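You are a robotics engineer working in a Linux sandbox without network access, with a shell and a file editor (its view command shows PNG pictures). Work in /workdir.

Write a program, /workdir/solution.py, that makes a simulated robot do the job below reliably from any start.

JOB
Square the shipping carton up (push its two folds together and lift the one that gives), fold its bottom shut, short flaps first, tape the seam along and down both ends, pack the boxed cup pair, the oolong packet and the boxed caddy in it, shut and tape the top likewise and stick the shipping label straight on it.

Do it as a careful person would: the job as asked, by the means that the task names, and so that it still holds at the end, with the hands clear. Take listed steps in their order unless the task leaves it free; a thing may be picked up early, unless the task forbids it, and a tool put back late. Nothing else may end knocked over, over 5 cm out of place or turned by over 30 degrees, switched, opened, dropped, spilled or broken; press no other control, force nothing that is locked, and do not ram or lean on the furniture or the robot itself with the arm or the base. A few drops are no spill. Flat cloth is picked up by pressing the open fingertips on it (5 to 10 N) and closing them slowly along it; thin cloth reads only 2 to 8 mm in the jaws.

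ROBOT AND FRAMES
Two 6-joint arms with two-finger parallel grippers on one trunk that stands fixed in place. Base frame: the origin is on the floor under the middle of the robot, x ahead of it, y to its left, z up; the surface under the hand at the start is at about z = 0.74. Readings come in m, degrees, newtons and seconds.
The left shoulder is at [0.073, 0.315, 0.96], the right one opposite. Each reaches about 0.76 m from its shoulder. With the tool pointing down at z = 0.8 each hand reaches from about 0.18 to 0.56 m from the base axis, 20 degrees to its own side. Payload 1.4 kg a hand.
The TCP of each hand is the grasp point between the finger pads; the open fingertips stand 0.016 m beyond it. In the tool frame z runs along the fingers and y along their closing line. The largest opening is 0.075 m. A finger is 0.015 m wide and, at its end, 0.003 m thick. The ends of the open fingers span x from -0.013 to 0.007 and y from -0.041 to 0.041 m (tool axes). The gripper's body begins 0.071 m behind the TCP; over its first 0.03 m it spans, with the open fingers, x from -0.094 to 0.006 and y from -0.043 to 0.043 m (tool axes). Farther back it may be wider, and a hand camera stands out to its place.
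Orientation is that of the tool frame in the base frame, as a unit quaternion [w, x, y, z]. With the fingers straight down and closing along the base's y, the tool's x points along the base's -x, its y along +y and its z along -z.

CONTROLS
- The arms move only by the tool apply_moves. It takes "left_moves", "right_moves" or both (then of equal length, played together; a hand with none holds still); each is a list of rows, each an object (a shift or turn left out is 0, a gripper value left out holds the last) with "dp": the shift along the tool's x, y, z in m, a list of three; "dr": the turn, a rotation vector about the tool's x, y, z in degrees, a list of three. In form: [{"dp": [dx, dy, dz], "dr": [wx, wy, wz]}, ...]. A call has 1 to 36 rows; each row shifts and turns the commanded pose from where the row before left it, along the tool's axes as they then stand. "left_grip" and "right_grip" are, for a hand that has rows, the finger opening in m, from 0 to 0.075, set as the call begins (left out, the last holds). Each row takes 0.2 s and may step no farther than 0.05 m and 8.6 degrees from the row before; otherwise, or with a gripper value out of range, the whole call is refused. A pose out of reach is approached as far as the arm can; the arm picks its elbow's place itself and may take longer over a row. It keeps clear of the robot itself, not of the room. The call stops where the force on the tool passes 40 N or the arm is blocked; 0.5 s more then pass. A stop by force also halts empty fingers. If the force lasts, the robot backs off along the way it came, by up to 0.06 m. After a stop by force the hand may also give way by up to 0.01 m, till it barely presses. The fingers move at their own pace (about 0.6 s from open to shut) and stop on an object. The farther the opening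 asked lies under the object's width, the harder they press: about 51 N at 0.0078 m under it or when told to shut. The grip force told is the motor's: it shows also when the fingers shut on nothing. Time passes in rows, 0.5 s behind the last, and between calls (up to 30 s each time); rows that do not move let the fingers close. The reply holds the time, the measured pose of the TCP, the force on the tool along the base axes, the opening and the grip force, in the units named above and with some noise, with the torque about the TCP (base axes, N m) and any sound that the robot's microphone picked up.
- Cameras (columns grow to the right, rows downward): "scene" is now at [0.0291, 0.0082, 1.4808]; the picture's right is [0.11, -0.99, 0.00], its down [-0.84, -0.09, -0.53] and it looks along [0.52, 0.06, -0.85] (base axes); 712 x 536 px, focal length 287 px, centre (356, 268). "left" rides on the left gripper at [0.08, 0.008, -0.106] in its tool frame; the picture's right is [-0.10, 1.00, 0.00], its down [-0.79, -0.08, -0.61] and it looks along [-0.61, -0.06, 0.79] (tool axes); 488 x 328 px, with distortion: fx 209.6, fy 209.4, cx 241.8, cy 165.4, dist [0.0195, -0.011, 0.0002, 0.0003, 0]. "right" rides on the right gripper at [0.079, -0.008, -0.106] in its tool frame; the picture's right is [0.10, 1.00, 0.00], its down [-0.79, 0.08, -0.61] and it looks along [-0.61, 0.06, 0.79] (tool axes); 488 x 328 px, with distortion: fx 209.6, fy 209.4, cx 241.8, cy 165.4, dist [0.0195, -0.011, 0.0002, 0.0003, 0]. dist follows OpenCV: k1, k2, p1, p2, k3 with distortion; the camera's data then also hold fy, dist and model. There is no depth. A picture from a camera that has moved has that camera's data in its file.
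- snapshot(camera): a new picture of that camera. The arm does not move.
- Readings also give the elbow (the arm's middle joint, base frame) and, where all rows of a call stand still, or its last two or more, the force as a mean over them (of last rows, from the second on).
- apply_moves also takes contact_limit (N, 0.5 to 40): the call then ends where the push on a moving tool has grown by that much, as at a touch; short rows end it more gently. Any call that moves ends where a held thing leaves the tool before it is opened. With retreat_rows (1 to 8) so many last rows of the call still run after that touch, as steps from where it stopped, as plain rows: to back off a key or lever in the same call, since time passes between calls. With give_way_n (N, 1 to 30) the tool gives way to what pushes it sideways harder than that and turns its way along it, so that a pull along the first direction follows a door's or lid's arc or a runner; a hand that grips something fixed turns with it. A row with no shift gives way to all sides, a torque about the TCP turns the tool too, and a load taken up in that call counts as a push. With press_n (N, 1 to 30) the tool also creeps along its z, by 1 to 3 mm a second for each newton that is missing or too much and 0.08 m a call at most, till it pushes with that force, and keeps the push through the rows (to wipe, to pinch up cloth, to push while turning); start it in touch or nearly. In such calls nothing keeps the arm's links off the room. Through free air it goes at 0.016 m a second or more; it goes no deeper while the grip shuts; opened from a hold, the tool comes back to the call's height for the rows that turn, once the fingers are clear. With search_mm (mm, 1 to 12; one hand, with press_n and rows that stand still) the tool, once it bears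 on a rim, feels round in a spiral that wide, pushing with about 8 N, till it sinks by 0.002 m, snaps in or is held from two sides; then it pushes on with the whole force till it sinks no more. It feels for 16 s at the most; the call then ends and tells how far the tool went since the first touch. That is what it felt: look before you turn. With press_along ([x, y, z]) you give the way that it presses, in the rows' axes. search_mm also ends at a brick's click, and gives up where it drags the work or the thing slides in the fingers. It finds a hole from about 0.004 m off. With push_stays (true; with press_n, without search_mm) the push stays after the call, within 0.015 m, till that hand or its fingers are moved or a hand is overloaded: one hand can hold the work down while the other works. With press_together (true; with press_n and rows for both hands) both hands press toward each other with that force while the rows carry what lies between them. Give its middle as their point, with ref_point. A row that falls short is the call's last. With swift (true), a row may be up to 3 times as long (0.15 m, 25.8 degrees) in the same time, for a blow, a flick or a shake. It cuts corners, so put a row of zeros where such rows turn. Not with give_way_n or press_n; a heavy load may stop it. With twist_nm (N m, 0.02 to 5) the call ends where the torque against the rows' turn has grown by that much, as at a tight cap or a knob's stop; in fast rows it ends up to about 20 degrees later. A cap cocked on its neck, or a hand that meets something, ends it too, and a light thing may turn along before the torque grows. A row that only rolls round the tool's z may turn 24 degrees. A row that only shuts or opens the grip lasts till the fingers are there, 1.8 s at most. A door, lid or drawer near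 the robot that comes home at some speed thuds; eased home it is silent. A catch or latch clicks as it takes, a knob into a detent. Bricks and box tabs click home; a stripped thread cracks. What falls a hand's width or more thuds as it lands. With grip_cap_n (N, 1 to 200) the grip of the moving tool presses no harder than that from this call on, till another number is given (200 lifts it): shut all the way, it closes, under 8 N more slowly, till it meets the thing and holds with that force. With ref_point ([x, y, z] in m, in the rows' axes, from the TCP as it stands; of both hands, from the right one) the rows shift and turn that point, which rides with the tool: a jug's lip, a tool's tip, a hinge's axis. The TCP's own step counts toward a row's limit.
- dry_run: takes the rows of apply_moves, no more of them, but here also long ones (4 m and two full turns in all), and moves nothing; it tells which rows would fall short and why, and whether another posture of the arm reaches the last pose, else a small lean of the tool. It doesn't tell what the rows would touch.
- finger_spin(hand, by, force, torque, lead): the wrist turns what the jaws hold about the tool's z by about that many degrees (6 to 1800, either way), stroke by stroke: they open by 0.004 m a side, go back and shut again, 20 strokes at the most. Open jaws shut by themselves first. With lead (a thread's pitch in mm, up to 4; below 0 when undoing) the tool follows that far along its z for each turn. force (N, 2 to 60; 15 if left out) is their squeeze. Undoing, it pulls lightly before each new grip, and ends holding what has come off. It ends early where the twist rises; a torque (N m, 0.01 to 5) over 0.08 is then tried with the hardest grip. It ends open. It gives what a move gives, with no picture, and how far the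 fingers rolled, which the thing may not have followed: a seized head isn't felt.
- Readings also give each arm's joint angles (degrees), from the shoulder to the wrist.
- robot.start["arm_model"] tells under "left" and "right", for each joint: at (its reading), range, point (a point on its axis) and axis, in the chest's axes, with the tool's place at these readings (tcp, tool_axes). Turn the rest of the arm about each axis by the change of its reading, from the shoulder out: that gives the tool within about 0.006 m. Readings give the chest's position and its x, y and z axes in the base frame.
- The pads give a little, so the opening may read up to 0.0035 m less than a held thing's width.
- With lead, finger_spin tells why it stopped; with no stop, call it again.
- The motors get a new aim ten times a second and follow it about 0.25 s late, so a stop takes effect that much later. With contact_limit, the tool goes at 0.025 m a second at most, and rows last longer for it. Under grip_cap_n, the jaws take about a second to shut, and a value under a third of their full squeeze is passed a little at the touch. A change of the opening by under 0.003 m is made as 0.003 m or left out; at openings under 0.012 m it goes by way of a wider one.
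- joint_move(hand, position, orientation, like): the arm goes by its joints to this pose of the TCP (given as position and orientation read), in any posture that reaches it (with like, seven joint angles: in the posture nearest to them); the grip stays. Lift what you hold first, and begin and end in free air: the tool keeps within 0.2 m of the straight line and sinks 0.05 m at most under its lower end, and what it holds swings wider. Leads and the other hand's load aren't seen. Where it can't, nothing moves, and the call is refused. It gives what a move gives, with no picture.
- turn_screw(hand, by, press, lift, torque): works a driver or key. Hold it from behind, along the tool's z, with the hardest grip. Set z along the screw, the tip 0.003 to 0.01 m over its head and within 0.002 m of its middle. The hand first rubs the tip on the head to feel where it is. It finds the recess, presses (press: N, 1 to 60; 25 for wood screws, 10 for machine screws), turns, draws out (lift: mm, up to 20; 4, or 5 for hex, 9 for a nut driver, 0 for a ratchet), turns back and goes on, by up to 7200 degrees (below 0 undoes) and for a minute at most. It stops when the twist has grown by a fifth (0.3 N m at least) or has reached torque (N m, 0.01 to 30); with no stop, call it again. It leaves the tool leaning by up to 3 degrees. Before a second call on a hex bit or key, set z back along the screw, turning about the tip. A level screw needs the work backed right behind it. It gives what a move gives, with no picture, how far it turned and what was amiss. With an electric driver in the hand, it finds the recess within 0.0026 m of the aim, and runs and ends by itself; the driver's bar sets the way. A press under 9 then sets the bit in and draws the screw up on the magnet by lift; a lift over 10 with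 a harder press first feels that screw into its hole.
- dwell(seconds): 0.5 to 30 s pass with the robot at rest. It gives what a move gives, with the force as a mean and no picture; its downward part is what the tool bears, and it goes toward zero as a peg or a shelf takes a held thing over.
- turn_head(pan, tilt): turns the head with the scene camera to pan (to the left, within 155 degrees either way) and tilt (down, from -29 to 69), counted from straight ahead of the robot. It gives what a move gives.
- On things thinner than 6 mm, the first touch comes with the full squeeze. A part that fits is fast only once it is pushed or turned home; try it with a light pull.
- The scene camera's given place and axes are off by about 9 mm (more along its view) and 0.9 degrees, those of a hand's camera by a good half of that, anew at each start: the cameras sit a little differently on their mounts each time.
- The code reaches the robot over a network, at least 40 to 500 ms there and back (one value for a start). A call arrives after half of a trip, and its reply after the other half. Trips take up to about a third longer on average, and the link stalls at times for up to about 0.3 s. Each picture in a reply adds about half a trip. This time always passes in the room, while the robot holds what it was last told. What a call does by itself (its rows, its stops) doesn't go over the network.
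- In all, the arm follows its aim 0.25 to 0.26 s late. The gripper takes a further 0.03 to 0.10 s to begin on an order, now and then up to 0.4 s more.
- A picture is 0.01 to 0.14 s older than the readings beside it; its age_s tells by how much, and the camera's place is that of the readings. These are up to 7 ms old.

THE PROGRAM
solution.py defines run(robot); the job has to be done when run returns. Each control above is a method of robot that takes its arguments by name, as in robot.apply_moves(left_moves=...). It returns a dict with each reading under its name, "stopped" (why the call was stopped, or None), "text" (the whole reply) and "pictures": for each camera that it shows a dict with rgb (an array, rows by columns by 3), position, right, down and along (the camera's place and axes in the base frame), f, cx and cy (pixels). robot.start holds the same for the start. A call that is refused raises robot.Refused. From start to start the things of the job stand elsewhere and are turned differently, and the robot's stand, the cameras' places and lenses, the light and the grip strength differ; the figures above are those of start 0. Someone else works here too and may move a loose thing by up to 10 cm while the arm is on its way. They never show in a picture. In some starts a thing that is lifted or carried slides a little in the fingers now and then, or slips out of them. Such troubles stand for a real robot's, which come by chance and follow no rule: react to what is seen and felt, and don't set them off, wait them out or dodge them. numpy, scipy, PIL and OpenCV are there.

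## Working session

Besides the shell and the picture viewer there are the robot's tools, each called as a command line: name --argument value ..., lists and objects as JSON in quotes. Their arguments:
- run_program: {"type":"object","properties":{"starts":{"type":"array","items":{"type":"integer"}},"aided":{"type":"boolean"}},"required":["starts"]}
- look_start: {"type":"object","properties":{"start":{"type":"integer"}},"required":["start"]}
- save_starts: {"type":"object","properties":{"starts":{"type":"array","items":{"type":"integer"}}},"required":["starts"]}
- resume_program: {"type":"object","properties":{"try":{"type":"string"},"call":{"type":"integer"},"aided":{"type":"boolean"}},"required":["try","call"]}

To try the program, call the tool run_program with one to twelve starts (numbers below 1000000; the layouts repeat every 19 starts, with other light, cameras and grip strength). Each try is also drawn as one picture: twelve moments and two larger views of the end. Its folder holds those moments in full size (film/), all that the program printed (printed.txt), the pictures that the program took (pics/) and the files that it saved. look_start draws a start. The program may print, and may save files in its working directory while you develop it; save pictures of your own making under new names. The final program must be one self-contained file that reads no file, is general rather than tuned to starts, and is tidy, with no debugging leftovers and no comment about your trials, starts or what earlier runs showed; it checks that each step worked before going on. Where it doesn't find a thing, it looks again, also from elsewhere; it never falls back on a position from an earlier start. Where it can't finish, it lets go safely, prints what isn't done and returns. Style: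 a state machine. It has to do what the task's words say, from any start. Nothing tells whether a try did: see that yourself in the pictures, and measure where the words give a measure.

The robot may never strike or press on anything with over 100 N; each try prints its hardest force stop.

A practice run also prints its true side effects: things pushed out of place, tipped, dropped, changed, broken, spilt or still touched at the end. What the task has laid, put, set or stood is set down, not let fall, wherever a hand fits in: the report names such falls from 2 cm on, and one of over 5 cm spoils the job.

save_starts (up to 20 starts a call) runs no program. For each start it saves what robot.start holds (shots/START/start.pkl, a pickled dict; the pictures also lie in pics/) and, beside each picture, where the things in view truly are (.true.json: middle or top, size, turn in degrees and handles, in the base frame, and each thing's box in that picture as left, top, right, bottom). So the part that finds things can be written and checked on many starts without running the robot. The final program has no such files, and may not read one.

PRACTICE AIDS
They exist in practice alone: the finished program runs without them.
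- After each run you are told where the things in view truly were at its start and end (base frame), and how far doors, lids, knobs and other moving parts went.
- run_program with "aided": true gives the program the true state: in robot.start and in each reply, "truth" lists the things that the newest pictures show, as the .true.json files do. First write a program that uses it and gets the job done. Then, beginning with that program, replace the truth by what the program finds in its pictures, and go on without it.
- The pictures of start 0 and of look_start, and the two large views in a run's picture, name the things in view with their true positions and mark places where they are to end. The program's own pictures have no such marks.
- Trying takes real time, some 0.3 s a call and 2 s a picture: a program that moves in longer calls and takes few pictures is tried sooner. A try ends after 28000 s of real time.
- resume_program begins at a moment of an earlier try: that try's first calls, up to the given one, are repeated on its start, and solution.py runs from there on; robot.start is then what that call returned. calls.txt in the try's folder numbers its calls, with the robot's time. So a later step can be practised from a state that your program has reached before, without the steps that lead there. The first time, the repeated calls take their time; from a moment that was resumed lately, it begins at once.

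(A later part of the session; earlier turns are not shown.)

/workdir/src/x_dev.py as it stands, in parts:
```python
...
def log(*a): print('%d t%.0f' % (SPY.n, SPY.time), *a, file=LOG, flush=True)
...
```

```bash
cd /workdir && cat > lg.sh <<'E'
#!/bin/bash
# lg.sh run [from call] [to call] [v]
for d in $(ls -d runs/$1*); do echo "== $d"
awk -v a=${2:-0} -v b=${3:-99999} '($1+0>=a && $1+0<=b) || $1 !~ /^[0-9]+$/' $d/log.txt | if [ -z "$4" ]; then grep -v '^[0-9]* t[0-9]*      [a-z_]*:[0-9]'; else cat; fi | sed 's/  */ /g; s/^\([0-9]*\) t[0-9]*/\1/' | cut -c1-220
done
E
./lg.sh 063_start2; ./lg.sh 063_start17 | tail -8
```

```text
== runs/063_start2
52 gauge [-13 -1 0] -1.0 offsets [ 0.2 0. 0.1 1.3 -0. -1. ] [ 0.4 0.4 -0.1 -0.6 1.8 0.7] rest [416 -397 769] -50
52 tape gun at [552 -346 769] -1 | err [8 1 0] [8 -1 0] yaw 1 tilt 0 m0.81
52 boxed cup pair at [304 382 759] 145 | err [-2 -3 0] yaw 1 tilt 0 m0.98
52 oolong packet at [444 315 757] 132 | err [-1 -1 0] yaw 1 tilt 0 m1.00
52 boxed caddy at [545 414 760] 52 | err [-3 1 0] yaw 2 tilt 0 m1.00
52 carton at [441 37 746] -1 [2 0 0 0 0 0 0 0 0] | err [4 -0 -0] yaw 0.5 true [2 0 -0 0 0 0 -0 0 0] tilt 0 m0.99
52 label feeder at [617 -336 815] -1 | err [-25 5 38] yaw 0 tilt 0 m0.77
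53 CHECK square 0 stage_gun:1763/square
55 see look_round:1523/stage_gun m0.97 n178 moved [-0 0 0] carton at [441 37 746] -1 [2 0 0 0 0 0 0 0 0] | err [2 -0 -0] true [? ? ? ? ? ? ? ? ?] tilt 0
58 see approach:1530/take m0.95 n109 moved [-0 -2 0] tape gun at [552 -351 769] -2 | err [9 -2 0] [10 -2 0] yaw -0 tilt 0
66 hold take:1573/move_gun m0.93 n109 w22 [-1 1 -1] [-0 -1 -0] tape gun at [556 -352 801] -2 | err [10 -1 -1] [10 -2 -0] yaw 1 tilt 0
69 hold put:1579/move_gun m0.84 n64 w22 [-1 0 1] [-0 -1 0] tape gun at [418 -398 796] -49 | err [8 -2 -2] [7 -3 1] yaw 1 tilt 1
76 see put:1587/move_gun m0.70 n98 moved [4 1 0] tape gun at [421 -396 769] -49 | err [9 -2 0] [8 -4 0] yaw 2 tilt 0
77 CHECK square 0 prepare:1647/square
79 see look_round:1523/prepare m0.97 n178 moved [-0 -0 0] carton at [441 37 746] -1 [2 0 0 0 0 0 0 0 0] | err [2 -0 -0] true [? ? ? ? ? ? ? ? ?] tilt 0
82 see approach:1530/take m0.99 n108 moved [1 1 0] oolong packet at [444 316 757] 131 | err [-1 -0 0] yaw 0 tilt 0
90 hold take:1573/move_aside m1.00 n85 w49 [-0 0 -2] [-0 0 -0] oolong packet at [444 316 784] 131 | err [0 -0 -0] yaw 1 tilt 0
93 hold put:1579/move_aside m1.00 n81 w49 [1 -0 1] [0 -2 0] oolong packet at [439 424 788] 91 | err [-3 -1 -1] yaw 1 tilt 0
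100 see put:1587/move_aside m1.00 n107 moved [0 -2 0] oolong packet at [440 423 757] 90 | err [-3 -2 0] yaw 1 tilt 0
100 slide to [405 85 0] 0
104 see approach:1530/slide m0.90 n448 moved [1 -1 0] carton at [442 37 746] -1 [2 0 0 0 0 0 0 0 0] | err [4 -1 -0] yaw 0.3 true [2 0 -0 0 0 0 ? 0 0] tilt 0
108 peek slide:1635/prepare carton at [442 37 746] -1 [2 0 0 0 0 0 0 0 0] | err [4 -1 -1] yaw 0.3 true [2 0 0 0 0 0 ? 0 -0] tilt 1
110 peek slide:1636/prepare carton at [442 37 746] -1 [2 0 0 0 0 0 0 0 0] | err [4 -1 -1] yaw 0.3 true [2 0 0 0 0 0 ? 0 -0] tilt 1
112 peek slide:1639/prepare carton at [442 37 746] -1 [2 0 0 0 0 0 0 0 0] | err [11 -14 -0] yaw 0.3 true [2 0 0 0 0 0 ? 0 0] tilt 0
114 peek slide:1639/prepare carton at [442 37 746] -1 [2 0 0 0 0 0 0 0 0] | err [29 -39 -0] yaw -0.3 true [2 0 0 0 0 0 ? 0 0] tilt 0
116 peek slide:1640/prepare carton at [442 37 746] -1 [2 0 0 0 0 0 0 0 0] | err [29 -39 -0] yaw -0.3 true [2 0 0 0 0 0 ? 0 0] tilt 0
118 peek slide:1641/prepare carton at [442 37 746] -1 [2 0 0 0 0 0 0 0 0] | err [29 -39 -0] yaw -0.3 true [2 0 0 0 0 0 ? 0 0] tilt 0
119 CHECK square 0 prepare:1647/square
121 see look_round:1523/prepare m0.98 n182 moved [11 -10 0] carton at [416 75 746] 0 [2 0 0 0 0 0 0 0 0] | err [2 -1 -0] true [? 0 ? ? ? ? ? ? ?] tilt 0
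124 see approach:1530/take m0.92 n99 moved [0 0 0] oolong packet at [441 424 757] 90 | err [-2 -1 0] yaw 1 tilt 0
132 hold take:1573/move_aside m1.00 n63 w49 [1 0 -5] [0 -0 -0] oolong packet at [442 424 783] 90 | err [-2 -1 1] yaw 1 tilt 2
135 hold put:1579/move_aside m0.97 n70 w49 [-0 -0 -0] [0 0 0] oolong packet at [464 398 787] 90 | err [-2 -1 -1] yaw 1 tilt 2
142 see put:1587/move_aside m1.00 n98 moved [-0 1 0] oolong packet at [465 401 757] 90 | err [-2 -1 0] yaw 1 tilt 0
142 READY squaring [416 75 0] 0 ease 0.6
144 peek approach:1528/open_up carton at [416 75 746] 0 [2 0 0 0 0 0 0 0 0] | err [2 -0 -0] yaw 0.8 true [2 0 0 0 0 0 ? 0 0] tilt 0
147 see approach:1530/open_up m0.99 n405 moved [-0 -0 0] carton at [416 75 746] 0 [2 0 0 0 0 0 0 0 0] | err [3 -1 -0] yaw 0.8 true [2 0 0 0 0 0 ? 0 0] tilt 0
149 peek approach:1532/open_up carton at [416 75 746] 0 [2 0 0 0 0 0 0 0 0] | err [3 -1 -0] yaw 0.8 true [2 0 0 0 0 0 ? 0 ?] tilt 0
151 peek approach:1533/open_up carton at [416 75 746] 0 [2 0 0 0 0 0 0 0 0] | err [3 -1 -0] yaw 0.8 true [2 0 0 0 0 0 ? ? 0] tilt 0
153 peek open_up:1805/square carton at [416 75 746] 0 [2 0 0 0 0 0 0 0 0] | err [3 -1 -0] yaw 0.8 true [2 0 0 0 0 0 ? 0 0] tilt 0
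155 peek open_up:1806/square carton at [416 75 746] 0 [2 0 0 0 0 0 0 0 0] | err [3 -1 -0] yaw 0.8 true [2 0 0 0 0 0 ? 0 0] tilt 0
157 peek lift:1810/open_up carton at [416 75 746] 0 [2 0 0 0 0 0 0 0 0] | err [3 -1 -0] yaw 0.8 true [2 0 0 0 0 0 ? 0 0] tilt 0
159 peek lift:1810/open_up carton at [416 75 746] 0 [2 0 0 0 0 0 0 0 0] | err [4 -1 -5] yaw 0.8 true [2 0 0 0 0 0 ? 0 0] tilt 2
161 peek lift:1810/open_up carton at [416 75 746] 0 [2 0 0 0 0 0 0 0 0] | err [4 -1 -6] yaw 0.8 true [6 0 0 0 0 0 ? 0 0] tilt 0
163 peek lift:1810/open_up carton at [416 75 746] 0 [2 0 0 0 0 0 0 0 0] | err [4 -2 -10] yaw 0.8 true [10 0 0 0 0 0 ? 0 0] tilt 0
165 peek lift:1810/open_up carton at [416 75 746] 0 [2 0 0 0 0 0 0 0 0] | err [4 -4 -20] yaw 0.8 true [18 0 0 0 0 0 ? 0 ?] tilt 0
167 peek lift:1810/open_up carton at [416 75 746] 0 [2 0 0 0 0 0 0 0 0] | err [3 -10 -32] yaw 0.8 true [30 0 0 0 0 0 ? 0 ?] tilt 0
169 peek lift:1810/open_up carton at [416 75 746] 0 [2 0 0 0 0 0 0 0 0] | err [2 -21 -47] yaw 0.8 true [45 0 0 0 0 0 ? 0 ?] tilt 0
171 peek lift:1810/open_up carton at [416 75 746] 0 [2 0 0 0 0 0 0 0 0] | err [2 -35 -58] yaw 0.3 true [60 0 0 0 0 0 -0 0 ?] tilt 0
173 peek lift:1810/open_up carton at [416 75 746] 0 [2 0 0 0 0 0 0 0 0] | err [0 -64 -68] yaw 0.3 true [85 0 0 0 0 0 -0 0 ?] tilt 0
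175 peek lift:1810/open_up carton at [416 75 746] 0 [2 0 0 0 0 0 0 0 0] | err [1 -81 -70] yaw 0.3 true [99 0 0 0 0 0 -0 0 ?] tilt 1
177 peek lift:1810/open_up carton at [416 75 746] 0 [2 0 0 0 0 0 0 0 0] | err [7 -88 -68] yaw 3.7 true [126 0 0 0 0 2 -0 0 ?] tilt 1
179 peek open_up:1819/square carton at [416 75 746] 0 [2 0 0 0 0 0 0 0 0] | err [4 -116 -64] yaw 3.7 true [126 0 0 0 0 2 -0 0 ?] tilt 4
181 peek open_up:1821/square carton at [416 75 746] 0 [2 0 0 0 0 0 0 0 0] | err [4 -116 -57] yaw 3.7 true [122 0 0 0 ? 1 -0 0 ?] tilt 0
183 peek bend_to:1829/open_up carton at [416 75 746] 0 [2 0 0 0 0 0 0 0 0] | err [3 -136 -47] yaw 4.3 true [135 0 0 0 0 1 -0 0 ?] tilt 0
185 peek bend_to:1830/open_up carton at [416 75 746] 0 [2 0 0 0 0 0 0 0 0] | err [5 -85 -68] yaw 3.1 true [88 0 0 0 ? 1 -0 0 ?] tilt 0
187 peek bend_to:1831/open_up carton at [416 75 746] 0 [2 0 0 0 0 0 0 0 0] | err [5 -80 -67] yaw 3.1 true [84 0 0 ? ? 1 -0 0 ?] tilt 0
191 see square:1787 m0.92 n428 moved [-3 8 -0] carton at [413 153 813] -1 [84 0 2 -1 3 2 2 -1 0] | err [2 -2 -0] yaw 1.3 true [84 0 0 0 0 1 -0 0 ?] tilt 0
193 CHECK fold_bottom 0 prepare:1647/roll
195 see look_round:1523/prepare m0.94 n147 moved [-1 -3 0] carton at [412 151 813] -2 [86 1 2 -2 5 2 4 -0 0] | err [0 -6 0] yaw 1.1 true [84 0 ? 0 ? ? ? ? ?] tilt 0
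195 READY gripping [412 151 0] -2 ease 1.3
199 see approach:1530/roll m0.93 n451 moved [1 2 -0] carton at [413 153 813] -1 [85 -1 -0 1 2 2 4 1 2] | err [2 -2 -0] yaw 1.3 true [84 0 0 0 0 1 -0 0 0] tilt 0
203 peek roll:1689/fold_bottom carton at [413 153 813] -1 [85 -1 -0 1 2 2 4 1 2] | err [1 -0 0] yaw 0.7 true [82 0 0 0 0 1 -0 0 0] tilt 0
205 peek roll:1690/fold_bottom carton at [413 153 813] -1 [85 -1 -0 1 2 2 4 1 2] | err [1 -0 0] yaw 0.7 true [82 0 0 0 0 1 -0 0 0] tilt 0
207 peek roll:1691/fold_bottom carton at [413 153 813] -1 [85 -1 -0 1 2 2 4 1 2] | err [10 55 -85] yaw -6.8 true [82 0 0 0 0 1 -0 0 0] tilt 5
209 peek roll:1692/fold_bottom carton at [413 153 813] -1 [85 -1 -0 1 2 2 4 1 2] | err [4 52 -80] yaw -7.9 true [90 0 0 0 0 1 -0 0 0] tilt 90
211 peek roll:1693/fold_bottom carton at [413 153 813] -1 [85 -1 -0 1 2 2 4 1 2] | err [5 52 -46] yaw -7.9 true [91 0 0 0 0 1 -0 ? -0] tilt 90
213 peek roll:1694/fold_bottom carton at [413 153 813] -1 [85 -1 -0 1 2 2 4 1 2] | err [5 52 -46] yaw -7.9 true [91 0 0 0 0 1 -0 ? -0] tilt 90
215 peek roll:1695/fold_bottom carton at [413 153 813] -1 [85 -1 -0 1 2 2 4 1 2] | err [5 52 -46] yaw -7.9 true [91 0 0 0 0 1 -0 ? -0] tilt 90
219 see roll:1698/fold_bottom m0.92 n438 moved [3 -1 0] carton at [408 99 860] 8 [91 1 2 1 -1 2 2 0 1] | err [0 -1 1] yaw 1.1 true [91 0 0 0 0 1 -0 ? -0] tilt 90
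220 CHECK fold_bottom 1 prepare:1647/fold_flaps
222 see look_round:1523/prepare m0.91 n123 moved [0 0 0] carton at [409 99 860] 8 [91 1 1 1 -3 3 3 0 1] | err [-0 -2 1] true [91 0 ? ? ? ? ? ? ?] tilt 90
222 READY folding [409 99 0] 8 ease 1.3
226 see approach:1530/fold_flaps m0.86 n323 moved [0 0 0] carton at [409 99 860] 8 [90 1 1 2 -1 3 3 0 1] | err [1 -1 1] yaw 1.2 true [91 0 0 0 0 1 -0 0 -0] tilt 90
230 peek fold_flaps:1882/fold_bottom carton at [409 99 860] 8 [90 1 1 2 -1 3 3 0 1] | err [-4 -2 1] yaw 0.6 true [90 52 48 0 0 ? ? 3 -0] tilt 90
232 peek fold_flaps:1884/fold_bottom carton at [409 99 860] 8 [90 1 1 2 -1 3 3 0 1] | err [-2 -1 1] yaw 0.6 true [90 106 106 0 0 ? ? 1 1] tilt 90
234 peek fold_flaps:1889/fold_bottom carton at [409 99 860] 8 [90 1 1 2 -1 3 3 0 1] | err [-3 -1 1] yaw -0.5 true [89 106 56 0 0 ? ? 1 1] tilt 90
236 peek fold_flaps:1889/fold_bottom carton at [409 99 860] 8 [90 1 1 2 -1 3 3 0 1] | err [-3 -1 1] yaw 0.0 true [89 106 106 0 0 ? ? 2 1] tilt 90
238 peek fold_flaps:1893/fold_bottom carton at [409 99 860] 8 [90 1 1 2 -1 3 3 0 1] | err [-5 -2 1] yaw -1.1 true [88 103 106 0 3 ? ? 4 -1] tilt 90
240 peek fold_flaps:1893/fold_bottom carton at [409 99 860] 8 [90 1 1 2 -1 3 3 0 1] | err [-9 -2 1] yaw -0.5 true [88 98 106 0 24 ? ? ? -3] tilt 90
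242 peek fold_flaps:1893/fold_bottom carton at [409 99 860] 8 [90 1 1 2 -1 3 3 0 1] | err [-9 -3 1] yaw -0.5 true [88 96 106 0 41 ? ? ? -3] tilt 90
243 >> fold_flaps:1893/fold_bottom stopped in row 4 (left hand): the held thing left the tool; the commanded pose is now the measured one
245 peek fold_flaps:1893/fold_bottom carton at [409 99 860] 8 [90 1 1 2 -1 3 3 0 1] | err [-11 -3 1] yaw 0.0 true [89 91 106 0 52 ? ? ? -2] tilt 90
248 peek fold_flaps:1895/fold_bottom carton at [409 99 860] 8 [90 1 1 2 -1 3 3 0 1] | err [-15 -4 2] yaw 1.7 true [90 90 106 0 27 ? ? ? -5] tilt 90
250 peek fold_flaps:1897/fold_bottom carton at [409 99 860] 8 [90 1 1 2 -1 3 3 0 1] | err [-14 -4 2] yaw 1.7 true [90 84 106 0 26 ? ? ? -5] tilt 90
252 peek fold_flaps:1900/fold_bottom carton at [409 99 860] 8 [90 95 95 0 27 3 3 0 1] | err [-14 -4 2] yaw 1.7 true [90 84 106 0 26 ? ? ? -4] tilt 90
254 peek fold_flaps:1901/fold_bottom carton at [409 99 860] 8 [90 95 95 0 27 3 3 0 1] | err [-14 -4 2] yaw 1.7 true [90 84 106 0 26 ? ? ? -4] tilt 90
261 peek fold_flaps:1904/fold_bottom carton at [409 99 860] 8 [90 95 95 0 27 3 3 0 1] | err [-22 6 1] yaw 9.8 true [90 88 88 0 72 ? ? ? -0] tilt 90
263 peek fold_flaps:1905/fold_bottom carton at [409 99 860] 8 [90 95 95 0 27 3 3 0 1] | err [-20 6 1] yaw 9.8 true [90 90 90 0 90 ? ? ? 1] tilt 90
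265 see fold_flaps:1908/fold_bottom m0.94 n217 moved [21 -8 0] carton at [430 91 860] -1 [89 86 90 0 90 3 5 0 2] | err [1 -2 1] yaw 1.0 true [90 90 90 0 90 ? ? ? 1] tilt 90
267 peek fold_flaps:1910/fold_bottom carton at [430 91 860] -1 [89 86 90 0 90 3 5 0 2] | err [-0 -2 1] yaw 1.0 true [90 90 90 0 90 ? ? ? 1] tilt 90
269 peek fold_flaps:1911/fold_bottom carton at [430 91 860] -1 [89 86 90 0 90 3 5 0 2] | err [-0 -2 1] yaw 1.0 true [90 90 90 0 90 ? ? ? 1] tilt 90
279 peek fold_flaps:1914/fold_bottom carton at [430 91 860] -1 [89 86 90 0 90 3 5 0 2] | err [0 -2 1] yaw 1.0 true [90 87 87 51 51 ? ? ? 1] tilt 90
281 peek fold_flaps:1916/fold_bottom carton at [430 91 860] -1 [89 86 90 0 90 3 5 0 2] | err [0 -2 1] yaw 1.0 true [90 87 87 51 51 ? ? ? 1] tilt 90
285 see fold_flaps:1918/fold_bottom m0.93 n378 moved [1 2 0] carton at [431 93 860] -1 [90 78 87 52 51 2 2 -2 1] | err [2 -1 1] yaw 0.7 true [90 87 87 51 51 1 -0 ? 1] tilt 90
286 CHECK tape_bottom 1 stage_gun:1763/tape_seam
286 END
66 hold take:1573/move_gun m0.96 n78 w22 [4 -1 1] [-0 -2 -1] tape gun at [526 -343 804] -1 | err [9 -1 1] [9 -1 3] yaw 0 tilt 2
69 hold put:1579/move_gun m0.92 n38 w22 [0 0 2] [-1 -1 0] tape gun at [425 -397 799] -42 | err [8 -1 2] [7 -2 6] yaw 1 tilt 2
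76 see put:1587/move_gun m0.80 n103 moved [3 -0 0] tape gun at [425 -399 769] -42 | err [12 -3 0] [11 -5 0] yaw 1 tilt 0
77 CHECK square 0 prepare:1647/square
79 see look_round:1523/prepare m0.99 n199 moved [-0 -0 0] carton at [378 7 746] 0 [2 0 0 0 0 0 0 0 0] | err [3 -0 -0] true [? ? ? ? ? ? ? ? ?] tilt 0
82 MISS approach:1530/take m0.14 n117 moved [0 0 0] oolong packet at [486 252 757] 160 | err [89 -17 0] yaw 1 tilt 0
82 SETBACK square the oolong packet is not where it was
82 END
```

```bash
cd /workdir; ls; wc -l src/*; cat build.sh dev.sh lg.sh ed.py
```

```text
__pycache__
build.sh
cal1.py
cal2.py
cal3.py
cal4.py
cap.py
dev.sh
e1.py
e10.py
e11.py
e12.py
e13.py
e14.py
e15.py
e16.py
e17.py
e18.py
e19.py
e2.py
e20.py
e21.py
e22.py
e23.py
e24.py
e25.py
e26.py
e27.py
e28.py
e29.py
e3.py
e30.py
e31.py
e32.py
e33.py
e34.py
e35.py
e36.py
e37.py
e38.py
e4.py
e5.py
e6.py
e7.py
e8.py
e9.py
ed.py
fit.py
fit2.py
grid.py
hc.py
kin.py
last.sh
lay.py
lg.sh
lib0.py
lib1.py
lib2.py
load.py
mk.sh
mock.py
mock2.py
pics
rect.py
replay.py
runs
sf2.py
sf3.py
sf4.py
sf5.py
sf6.py
sf7.py
sfm.py
shots
show.sh
solution.py
src
start0
t.py
tmp
   245 src/p1_geometry.py
   233 src/p2_arms.py
   273 src/p3_calib.py
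   319 src/p4_things.py
   101 src/p5_bench.py
   125 src/p6_poses.py
   145 src/p7_plan.py
   260 src/p8_worker.py
   401 src/p9_job.py
   119 src/x_dev.py
  2221 total
#!/bin/bash
# build.sh [extra files]
cd /workdir; cat src/p[0-9]*.py "$@" > solution.py; python3 -m py_compile solution.py
#!/bin/bash
# dev.sh "settings" [run call]
cd /workdir; ./build.sh src/x_dev.py; echo "$1" >> solution.py
if [ -n "$2" ]; then d=$(ls -d runs/$2*); f=$(printf "$d/ck_%04d.z" $3); echo "FIRST=$3; SAVED='$(base64 -w0 $f)'" >> solution.py; echo $d $3; fi
python3 -m py_compile solution.py
#!/bin/bash
# lg.sh run [from call] [to call] [v]
for d in $(ls -d runs/$1*); do echo "== $d"
awk -v a=${2:-0} -v b=${3:-99999} '($1+0>=a && $1+0<=b) || $1 !~ /^[0-9]+$/' $d/log.txt | if [ -z "$4" ]; then grep -v '^[0-9]* t[0-9]*      [a-z_]*:[0-9]'; else cat; fi | sed 's/  */ /g; s/^\([0-9]*\) t[0-9]*/\1/' | cut -c1-220
done
def sub(f,a,b,n=1):
    f='/workdir/src/'+[x for x in __import__('os').listdir('/workdir/src') if x.startswith(f)][0]
    s=open(f).read(); assert s.count(a)>=1,(f,a)
    assert n==0 or s.count(a)==1,('not unique',f,a)
    open(f,'w').write(s.replace(a,b))
def between(f,a,b,new):
    """replace from the start of a up to the start of b"""
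    f='/workdir/src/'+[x for x in __import__('os').listdir('/workdir/src') if x.startswith(f)][0]
    s=open(f).read(); assert s.count(a)==1,(f,a,s.count(a)); i=s.index(a); j=s.index(b,i+1) if b else len(s)
    open(f,'w').write(s[:i]+new+s[j:])
```

```bash
cd /workdir; cat src/p1*.py src/p2*.py
```

```text
"""Set up, pack, tape and label a shipping carton with two arms.

The program first calibrates arms and cameras against each other and maps the table.  A state
machine (class Job) then works through the steps; each state looks, acts, checks its result and
names the next state.  Lengths are in m, angles in degrees, forces in N.  A pose is a pair
(position, rotation matrix) in the base frame.
"""
import collections
import contextlib
import copy
import itertools
import math
import re

import cv2
import numpy as np
from scipy import ndimage
from scipy.linalg import block_diag
from scipy.sparse.csgraph import connected_components
from scipy.spatial.transform import Rotation

# ---------------------------------------------------------------- geometry

HANDS = ('left', 'right')
SIDE = {'left': 1, 'right': -1}
OTHER = {'left': 'right', 'right': 'left'}
TABLE = .74
EYE = np.eye(3)


class Setback(Exception):
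    """A step did not work; the state machine looks again and decides how to go on."""


def vec(*x):
    return np.array(x, float)


def unit(v):
    return np.asarray(v, float) / np.linalg.norm(v)


def sin(a):
    return math.sin(math.radians(a))


def cos(a):
    return math.cos(math.radians(a))


def acos(x):
    return math.degrees(math.acos(min(1, max(-1, x))))


def wrap(a, period=360):
    return (a + period / 2) % period - period / 2


def Rx(a):
    return vec([1, 0, 0], [0, cos(a), -sin(a)], [0, sin(a), cos(a)])


def Ry(a):
    return vec([cos(a), 0, sin(a)], [0, 1, 0], [-sin(a), 0, cos(a)])


def Rz(a):
    return vec([cos(a), -sin(a), 0], [sin(a), cos(a), 0], [0, 0, 1])


def rotvec(R):
    return Rotation.from_matrix(R).as_rotvec(degrees=True)


def rotmat(v):
    return cv2.Rodrigues(np.radians(v))[0]


def heading(v):
    return math.degrees(math.atan2(v[1], v[0]))


def frame(x, y, yaw, z=0.):
    return vec(x, y, z), Rz(yaw)


def on(F, pose):
    """A pose given in the frame F, in the base frame."""
    return F[0] + F[1] @ pose[0], F[1] @ pose[1]


def inverse(F):
    return -F[1].T @ F[0], F[1].T


def shifted(pose, d):
    return pose[0] + d, pose[1]


def raised(pose, dz):
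    return shifted(pose, vec(0, 0, dz))


def blend(a, b, n):
    """n even steps from pose a to pose b."""
    turn = rotvec(a[1].T @ b[1])
    return [(a[0] + (b[0] - a[0]) * k / n, a[1] @ rotmat(turn * k / n)) for k in range(1, n + 1)]


def steps(a, b, step, turn):
    angle = acos((np.trace(a[1].T @ b[1]) - 1) / 2)
    return max(1, math.ceil(max(np.linalg.norm(b[0] - a[0]) / step, angle / turn)))


# ---------------------------------------------------------------- arm model

DOWN = np.diag([-1., 1, -1])
TIP = vec(-.003, 0, .016)
WRIST_TO_TCP = vec(.044, 0, .1663)
UPPER_ARM, FOREARM, WRIST_LINK = .264, vec(-.06, 0, .245), .074
LIMITS = vec([-148, 173], [-88, 118], [2, 175], [-88, 88], [2, 178], [-118, 118])
STIFFNESS = vec(80, 80, 80, 10, 10, 10)        # N m per radian


def pointing(azimuth, tilt):
    """Fingers tilted from straight down toward an azimuth, with the camera on the lower side."""
    return Rz(azimuth) @ Ry(-tilt) @ DOWN


def tips(p, R, point=TIP):
    """The TCP's pose that puts a point of the tool (the fingertips) at p."""
    return np.asarray(p, float) - R @ point, R


# Balls (x, y, z, radius) that cover the links.
FINGER = vec(*[(x, y, z, r) for xs, y, z, r in (((.002, -.008), .001, .012, .004),
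                                                ((0, -.016, -.032), .004, -.008, .006),
                                                ((-.002, -.027, -.052), .008, -.032, .01),
                                                ((-.004, -.04, -.075), .014, -.058, .014)) for x in xs])
PALM = vec(*[(x, y, -.082, .019) for x in (-.074, -.04, -.006) for y in (-.028, .028)], (-.044, 0, -.118, .034))
CAMERA_POST = vec((.02, .01, -.118, .012), (.05, .011, -.117, .011), (.088, .012, -.118, .02))
UPPER = vec(*[(0, 0, z, .046) for z in (.09, .15, .21, .264)])
FORE = vec(*[(-.06, 0, z, r) for z, r in ((.03, .042), (.1, .034), (.17, .032), (.245, .04))])
WRIST = vec((0, 0, .03, .034), (0, 0, .074, .036), (-.056, 0, .07, .034))


class Chain:
    """The links and joints of one arm."""

    def __init__(self, hand):
        self.side, self.base, self.limits = SIDE[hand], frame(.06, .3 * SIDE[hand], 0, .96), LIMITS

    def links(self, q):
        """Frames of the upper arm, forearm, wrist link and tool."""
        s = self.side
        R1 = self.base[1] @ Rz(-s * q[0])
        p1, R2 = self.base[0] + .02 * R1[:, 0], R1 @ Ry(q[1])
        p2, R3 = p1 + UPPER_ARM * R2[:, 2], R2 @ Ry(q[2])
        p3, R4 = p2 + R3 @ FOREARM, R3 @ Ry(q[3])
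        R = R4 @ Rx(-s * q[4]) @ Ry(q[5]) @ Rx(90 * s)
        return (p1, R2), (p2, R3), (p3, R4), (p3 + WRIST_LINK * R4[:, 2] + R @ WRIST_TO_TCP, R)

    def fk(self, q):
        return self.links(q)[3]

    def ik(self, pose):
        """Joint angles for a pose, and the margin to the nearest limit (degrees, or mm of reach)."""
        s, (p, R) = self.side, on(inverse(self.base), pose)
        w = p - R @ WRIST_TO_TCP
        azimuth = heading(w)
        M = Rz(-azimuth) @ R @ Rx(-90 * s)
        pitch = (heading((-s * M[2, 1], -s * M[0, 1])) + 60) % 360 - 60
        r, z = math.hypot(w[0], w[1]) - .02 - WRIST_LINK * sin(pitch), w[2] - WRIST_LINK * cos(pitch)
        a, b, d = UPPER_ARM, math.hypot(*FOREARM), math.hypot(r, z)
        bend = acos((d * d - a * a - b * b) / (2 * a * b))
        q2 = heading((z, r)) - heading((a + b * cos(bend), b * sin(bend)))
        q3 = bend + heading((FOREARM[2], -FOREARM[0]))
        q = vec(-s * azimuth, q2, q3, pitch - q2 - q3, acos(M[1, 1]), heading((s * M[1, 2], -s * M[1, 0])))
        return q, min((q - self.limits[:, 0]).min(), (self.limits[:, 1] - q).min(), (a + b - d) * 1000)

    def torques(self, q, force, point):
        """Joint torques of a force at a point of the tool."""
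        upper, fore, wrist, tool = self.links(q)
        s, centre = self.side, wrist[0] + WRIST_LINK * wrist[1][:, 2]
        axes = vec(-s * self.base[1][:, 2], upper[1][:, 1], fore[1][:, 1], wrist[1][:, 1], -s * wrist[1][:, 0],
                   -s * tool[1][:, 2])
        places = vec(self.base[0], upper[0], fore[0], wrist[0], centre, centre)
        return (np.cross(tool[0] + tool[1] @ point - places, force) * axes).sum(1)

    def nearest(self, pose_of, units, need=6, span=8):
        """The pose nearest to pose_of(0, 0) that the arm reaches well."""
        best = None
        for i, j in sorted(itertools.product(range(-span, span + 1), repeat=2), key=lambda k: math.hypot(*k)):
            pose = pose_of(i * units[0], j * units[1])
            margin = self.ik(pose)[1]
            if margin >= need:
                return pose
            if best is None or margin > best[0]:
                best = margin, pose
        return best[1]

    def ball_groups(self, q, width):
        """Balls that cover the arm and its hand, in convex groups."""
        upper, fore, wrist, tool = self.links(q)
        finger = FINGER + (0, width / 2, 0, 0)
        return [placed(F, b) for F, b in ((upper, UPPER), (fore, FORE), (wrist, WRIST), (tool, PALM), (tool, finger),
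                                          (tool, finger * (1, -1, 1, 1)), (tool, CAMERA_POST * (1, self.side, 1, 1)))]


def placed(F, spheres):
    out = spheres.copy()
    out[:, :3] = F[0] + spheres[:, :3] @ F[1].T
    return out


def box(F, low, high):
    """An obstacle: the box between two corners given in the frame F."""
    low, high = vec(*low), vec(*high)
    return F[0] + F[1] @ (low + high) / 2, F[1], (high - low) / 2


def corners(obstacle):
    centre, axes, half = obstacle
    return centre + vec(*itertools.product((-1, 1), repeat=3)) * half @ axes.T


class Room:
    """Obstacles: boxes, and perhaps a function that gives the distance of points from further ones."""

    def __init__(self, boxes, field=None):
        self.boxes, self.field = boxes, field
        self.centres, self.axes, self.halves = (np.array(x) for x in zip(*boxes))

    def __add__(self, boxes):
        return Room(self.boxes + boxes, self.field)

    def gap(self, spheres):
        """The least distance of balls from the obstacles."""
        d = np.abs((spheres[None, :, :3] - self.centres[:, None]) @ self.axes) - self.halves[:, None]
        d = (np.sqrt((np.maximum(d, 0) ** 2).sum(2)) + np.minimum(d.max(2), 0)).min(0)
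        return ((np.minimum(d, self.field(spheres[:, :3])) if self.field else d) - spheres[:, 3]).min()


def ball_gap(a, b):
    return (np.linalg.norm(a[:, None, :3] - b[None, :, :3], axis=2) - a[:, None, 3] - b[None, :, 3]).min()

# ---------------------------------------------------------------- arm control

BASE = frame(0, 0, 0)
PLATE = box(BASE, (-.2, -.56, .8), (.178, .56, .862))
BODY = Room([PLATE, box(BASE, (-.06, -.028, .8), (.002, .028, 1.6))])
SAG = vec(0, 1.3, .2, 3, 7, 0)                 # degrees that a link droops for each metre of lever
TABLE_TOP = box(BASE, (-1, -1, 0), (1, 1, TABLE))
REST = vec(-35, -20, 120, 70, 90, 0)


class Arm(Chain):
    """What is known about one arm: where it is meant to be, and how it errs."""

    def __init__(self, name):
        super().__init__(name)
        self.name, self.nominal = name, Chain(name)
        self.offset = np.zeros(6)              # true minus read joint angles
        self.backlash = vec(.18, .03, .03, .02, .07, .03)
        self.friction = vec(.35, 1.3, .95, .9, .85, .85)   # degrees that a joint trails its command
        self.lead = np.zeros(6)                # the way that each joint last turned, -1 to 1
        self.trim = np.zeros(6)
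        self.push = np.zeros(3)
        self.point = TIP                       # where on the tool the push acts
        self.load = None                       # balls that cover what the hand holds
        self.weight = 0.                       # the part of its weight that the arm bears
        self.read = self.width = self.opening = self.aim = self.command = None

    def error(self, q):
        return self.offset - self.backlash * self.lead + SAG * self.torques(q, (0, 0, -1), (-.04, 0, -.13))

    @property
    def q(self):
        return self.read + self.error(self.read)

    @property
    def pose(self):
        return self.fk(self.q)

    def balls(self, q=None):
        q = self.q if q is None else q
        held = [] if self.load is None else [placed(self.fk(q), self.load)]
        return np.vstack(self.ball_groups(q, max(self.width, self.opening)) + held)

    def rebase(self):
        """Go on from where the arm has come to rest."""
        self.aim, self.command, self.push = self.pose, self.nominal.fk(self.read), np.zeros(3)

    def command_for(self, q, before, push):
        """The pose to command so that the arm truly stands at q and pushes as asked."""
        self.lead += (np.sign(q - before) - self.lead) * np.minimum(1, abs(q - before) / .12)
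        torques = self.torques(q, push, self.point)
        if self.load is not None:
            torques += self.torques(q, (0, 0, self.weight), self.load[:, :3].mean(0))
        q = q - self.error(q) + self.lead * self.friction + self.trim + np.degrees(torques / STIFFNESS)
        return self.nominal.fk(np.clip(q, LIMITS[:, 0] + .5, LIMITS[:, 1] - .5))


class Arms:
    """Moves both arms to true poses, with feed-forward for friction, backlash and pushes."""

    def __init__(self, robot):
        self.robot = robot
        self.arm = {h: Arm(h) for h in HANDS}
        self.heard, self.stopped, self.slipped = [], None, False
        self.note(robot.start)
        for arm in self.arm.values():
            arm.opening = arm.width
            arm.rebase()

    def __getitem__(self, hand):
        return self.arm[hand]

    def note(self, reply):
        for h, arm in self.arm.items():
            arm.read, arm.width = np.delete(reply[h + '_joint angles'], 2), reply[h + '_width']
        for sounds in re.findall(r'heard: (.*)', reply['text']):
            self.heard += re.findall(r'\w+', sounds)
        return reply

    def wait(self, seconds):
        self.note(self.robot.dwell(seconds=seconds))

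    def play(self, paths, grip=None, push=None, hold=1, **options):
        """Run equally long lists of poses; pushes are ramped over them.  False if cut short."""
        count, push = len(next(iter(paths.values()))), push or {}
        rows = {h: [self[h].command] for h in paths}
        before = {h: self[h].ik(self[h].aim)[0] for h in paths}
        for k in [*range(count)] + [count - 1] * hold:
            goal = {}
            for h, path in paths.items():
                arm, (q, margin) = self[h], self[h].ik(path[k])
                if margin < -4:
                    raise Setback(f'a pose is out of the {h} arm\'s reach')
                force = arm.push + (push.get(h, arm.push) - arm.push) * (k + 1) / count
                goal[h], before[h] = arm.command_for(q, before[h], force), q
            n = max(steps(rows[h][-1], goal[h], .049, 8.5) for h in paths)
            for h in paths:
                rows[h] += blend(rows[h][-1], goal[h], n)
        for h, path in paths.items():
            self[h].aim, self[h].push = path[-1], vec(*push.get(h, self[h].push))
            self[h].opening = (grip or {}).get(h, self[h].opening)
        if not options:
            rows = {h: rows.get(h, [self[h].command] * max(map(len, rows.values()))) for h in HANDS}
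        for h, width in (grip or {}).items():
            options[h + '_grip'] = float(width)
        return self.send({h: r[1:] for h, r in rows.items()}, options)

    def send(self, rows, options):
        self.stopped = None
        while left := len(next(iter(rows.values()))):
            size, call = math.ceil(left / math.ceil(left / 36)), dict(options)
            for h, path in rows.items():
                call[h + '_moves'] = [{'dp': (a[1].T @ (b[0] - a[0])).tolist(), 'dr': rotvec(a[1].T @ b[1]).tolist()}
                                      for a, b in zip([self[h].command] + path, path[:size])]
                self[h].command = path[size - 1]
            reply = self.note(self.robot.apply_moves(**call))
            if 'held thing' in (reply['stopped'] or ''):
                self.slipped = True
                k = min(size, int(re.search(r'in row (\d+)', reply['text']).group(1))) - 1
                here = {h: self[h].nominal.fk(self[h].read) for h in rows}
                n = max(steps(here[h], rows[h][k], .02, 5) for h in rows)
                for h in rows:
                    self[h].command, rows[h] = here[h], blend(here[h], rows[h][k], n) + rows[h][k + 1:]
            elif reply['stopped'] or 'out of reach' in reply['text']:
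                self.stopped = reply['stopped'] or 'out of reach'
                for h in rows:
                    self[h].rebase()
                return False
            else:
                rows = {h: path[size:] for h, path in rows.items()}
        return True

    def go(self, *waypoints, step=.012, turn=6, rows=1, **how):
        """Straight moves through waypoints, each a dict of poses by hand."""
        paths = {h: [self[h].aim] for h in waypoints[0]}
        for way in waypoints:
            n = max(rows, *(steps(paths[h][-1], way[h], step, turn) for h in paths))
            for h, path in paths.items():
                path += blend(path[-1], way[h], n)
        return self.play({h: path[1:] for h, path in paths.items()}, **how)

    def move(self, hand, *poses, grip=None, push=None, **how):
        """The same for one hand; without poses it stays where it is."""
        return self.go(*[{hand: pose} for pose in poses or [self[hand].aim]], grip=None if grip is None else {hand: grip},
                       push=None if push is None else {hand: push}, **how)

    def stay(self, rows=3, grip=None, push=None, **how):
        """Change the grip or the push on the spot."""
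        return self.go({h: self[h].aim for h in {**(grip or {}), **(push or {})}}, rows=rows, grip=grip, push=push, **how)

    def settle(self, *hands):
        """Take out what the joints still lack of their aim."""
        for h in hands:
            arm = self[h]
            error = arm.ik(arm.aim)[0] - arm.q
            error *= abs(error) > (.15, .35, .2, .3, .3, .3)
            arm.trim = np.clip(arm.trim + np.where(error * arm.lead > 0, 1, .5) * error, -1.5, 1.5)
            arm.lead = np.where(error != 0, np.sign(error), arm.lead)
        self.go({h: self[h].aim for h in hands})

    def route(self, hand, goal, room, other, clearance=.018):
        """Joint angles along a free way to the goal (two trees grown toward each other), or None."""
        arm, rng, room = self[hand], np.random.default_rng(0), room + [TABLE_TOP]

        def space(spheres):
            return min(room.gap(spheres), BODY.gap(spheres[5:]), ball_gap(spheres, other) - .01)

        start = arm.ik(arm.aim)[0]
        ends = [(arm.balls(q), space(arm.balls(q))) for q in (start, goal)]
        if ends[1][1] < -.02:
            return None

        def free(q):
            spheres = arm.balls(q)
            return space(spheres) >= min(clearance, *(g - .003 + .15 * abs(spheres - s).max() for s, g in ends))

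        def line(a, b):
            return np.linspace(a, b, 2 + int(abs((b - a) * (2, 2, 1.5, 1, 1, .7)).max() / 3))[1:]

        def grow(tree, target):
            way = min(tree, key=lambda w: np.linalg.norm(w[-1] - target))
            points = line(way[-1], target)
            reached = list(itertools.takewhile(free, points))
            if reached:
                tree.append(way + [reached[-1]])
            return len(reached) == len(points)

        trees, (p0, R0), (p1, R1) = [[[start]], [[goal]]], arm.aim, arm.fk(goal)
        targets = [goal] + [arm.ik((p + d, R))[0] for d in vec((0, 0, .04), (0, 0, .09), (0, .06 * SIDE[hand], .05))
                            for p, R in ((p0, R0), (p1, R1))]
        low = np.maximum(arm.limits[:, 0] + 1, (-45, -45, 0, -90, 0, -180))
        for k in range(300):
            target = targets[k] if k < len(targets) else rng.normal((start + goal + REST) / 3, (25, 20, 20, 35, 30, 40))
            if all([grow(tree, np.clip(target, low, arm.limits[:, 1] - 1)) for tree in trees]):
                way = trees[0][-1] + trees[1][-1][-2::-1]
                out = [start]
                while len(way) > 1:
                    far = next((i for i in range(len(way) - 1, 1, -1) if all(map(free, line(way[0], way[i])))), 1)
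                    out, way = out + list(line(way[0], way[far])), way[far:]
                return out
        return None

    def travel(self, goals, room, grip=None):
        """Bring hands to poses through free air, together where that is safe."""
        for h, width in (grip or {}).items():
            self[h].opening = width
        q = {h: self[h].ik(pose)[0] for h, pose in goals.items()}
        for order in itertools.permutations(goals):
            ways, at = {}, {h: self[h].q for h in HANDS}
            for h in order:
                ways[h] = self.route(h, q[h], room, self[OTHER[h]].balls(at[OTHER[h]]))
                at[h] = q[h]
            if None not in ways.values():
                break
        else:
            raise Setback('there is no free way for the arm')
        legs = [{h: way} for h, way in ways.items()]
        if len(legs) == 2:
            n = max(map(len, ways.values()))
            both = {h: way + way[-1:] * (n - len(way)) for h, way in ways.items()}
            gaps = [ball_gap(self['left'].balls(a), self['right'].balls(b)) for a, b in zip(both['left'], both['right'])]
            if min(gaps) >= min(.03, gaps[0], gaps[-1]):
                legs = [both]
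        for leg in legs:
            for h in leg:
                self[h].trim = np.zeros(6)
            paths = {h: [self[h].fk(x) for x in way[1:-1][1::2] + way[-1:]] for h, way in leg.items()}
            if not self.play(paths, {h: w for h, w in (grip or {}).items() if h in leg}, {h: np.zeros(3) for h in leg}):
                raise Setback('the arm was stopped on its way: ' + self.stopped)

    def park(self, room, hands=HANDS):
        self.travel({h: self[h].fk(REST) for h in hands}, room)
```

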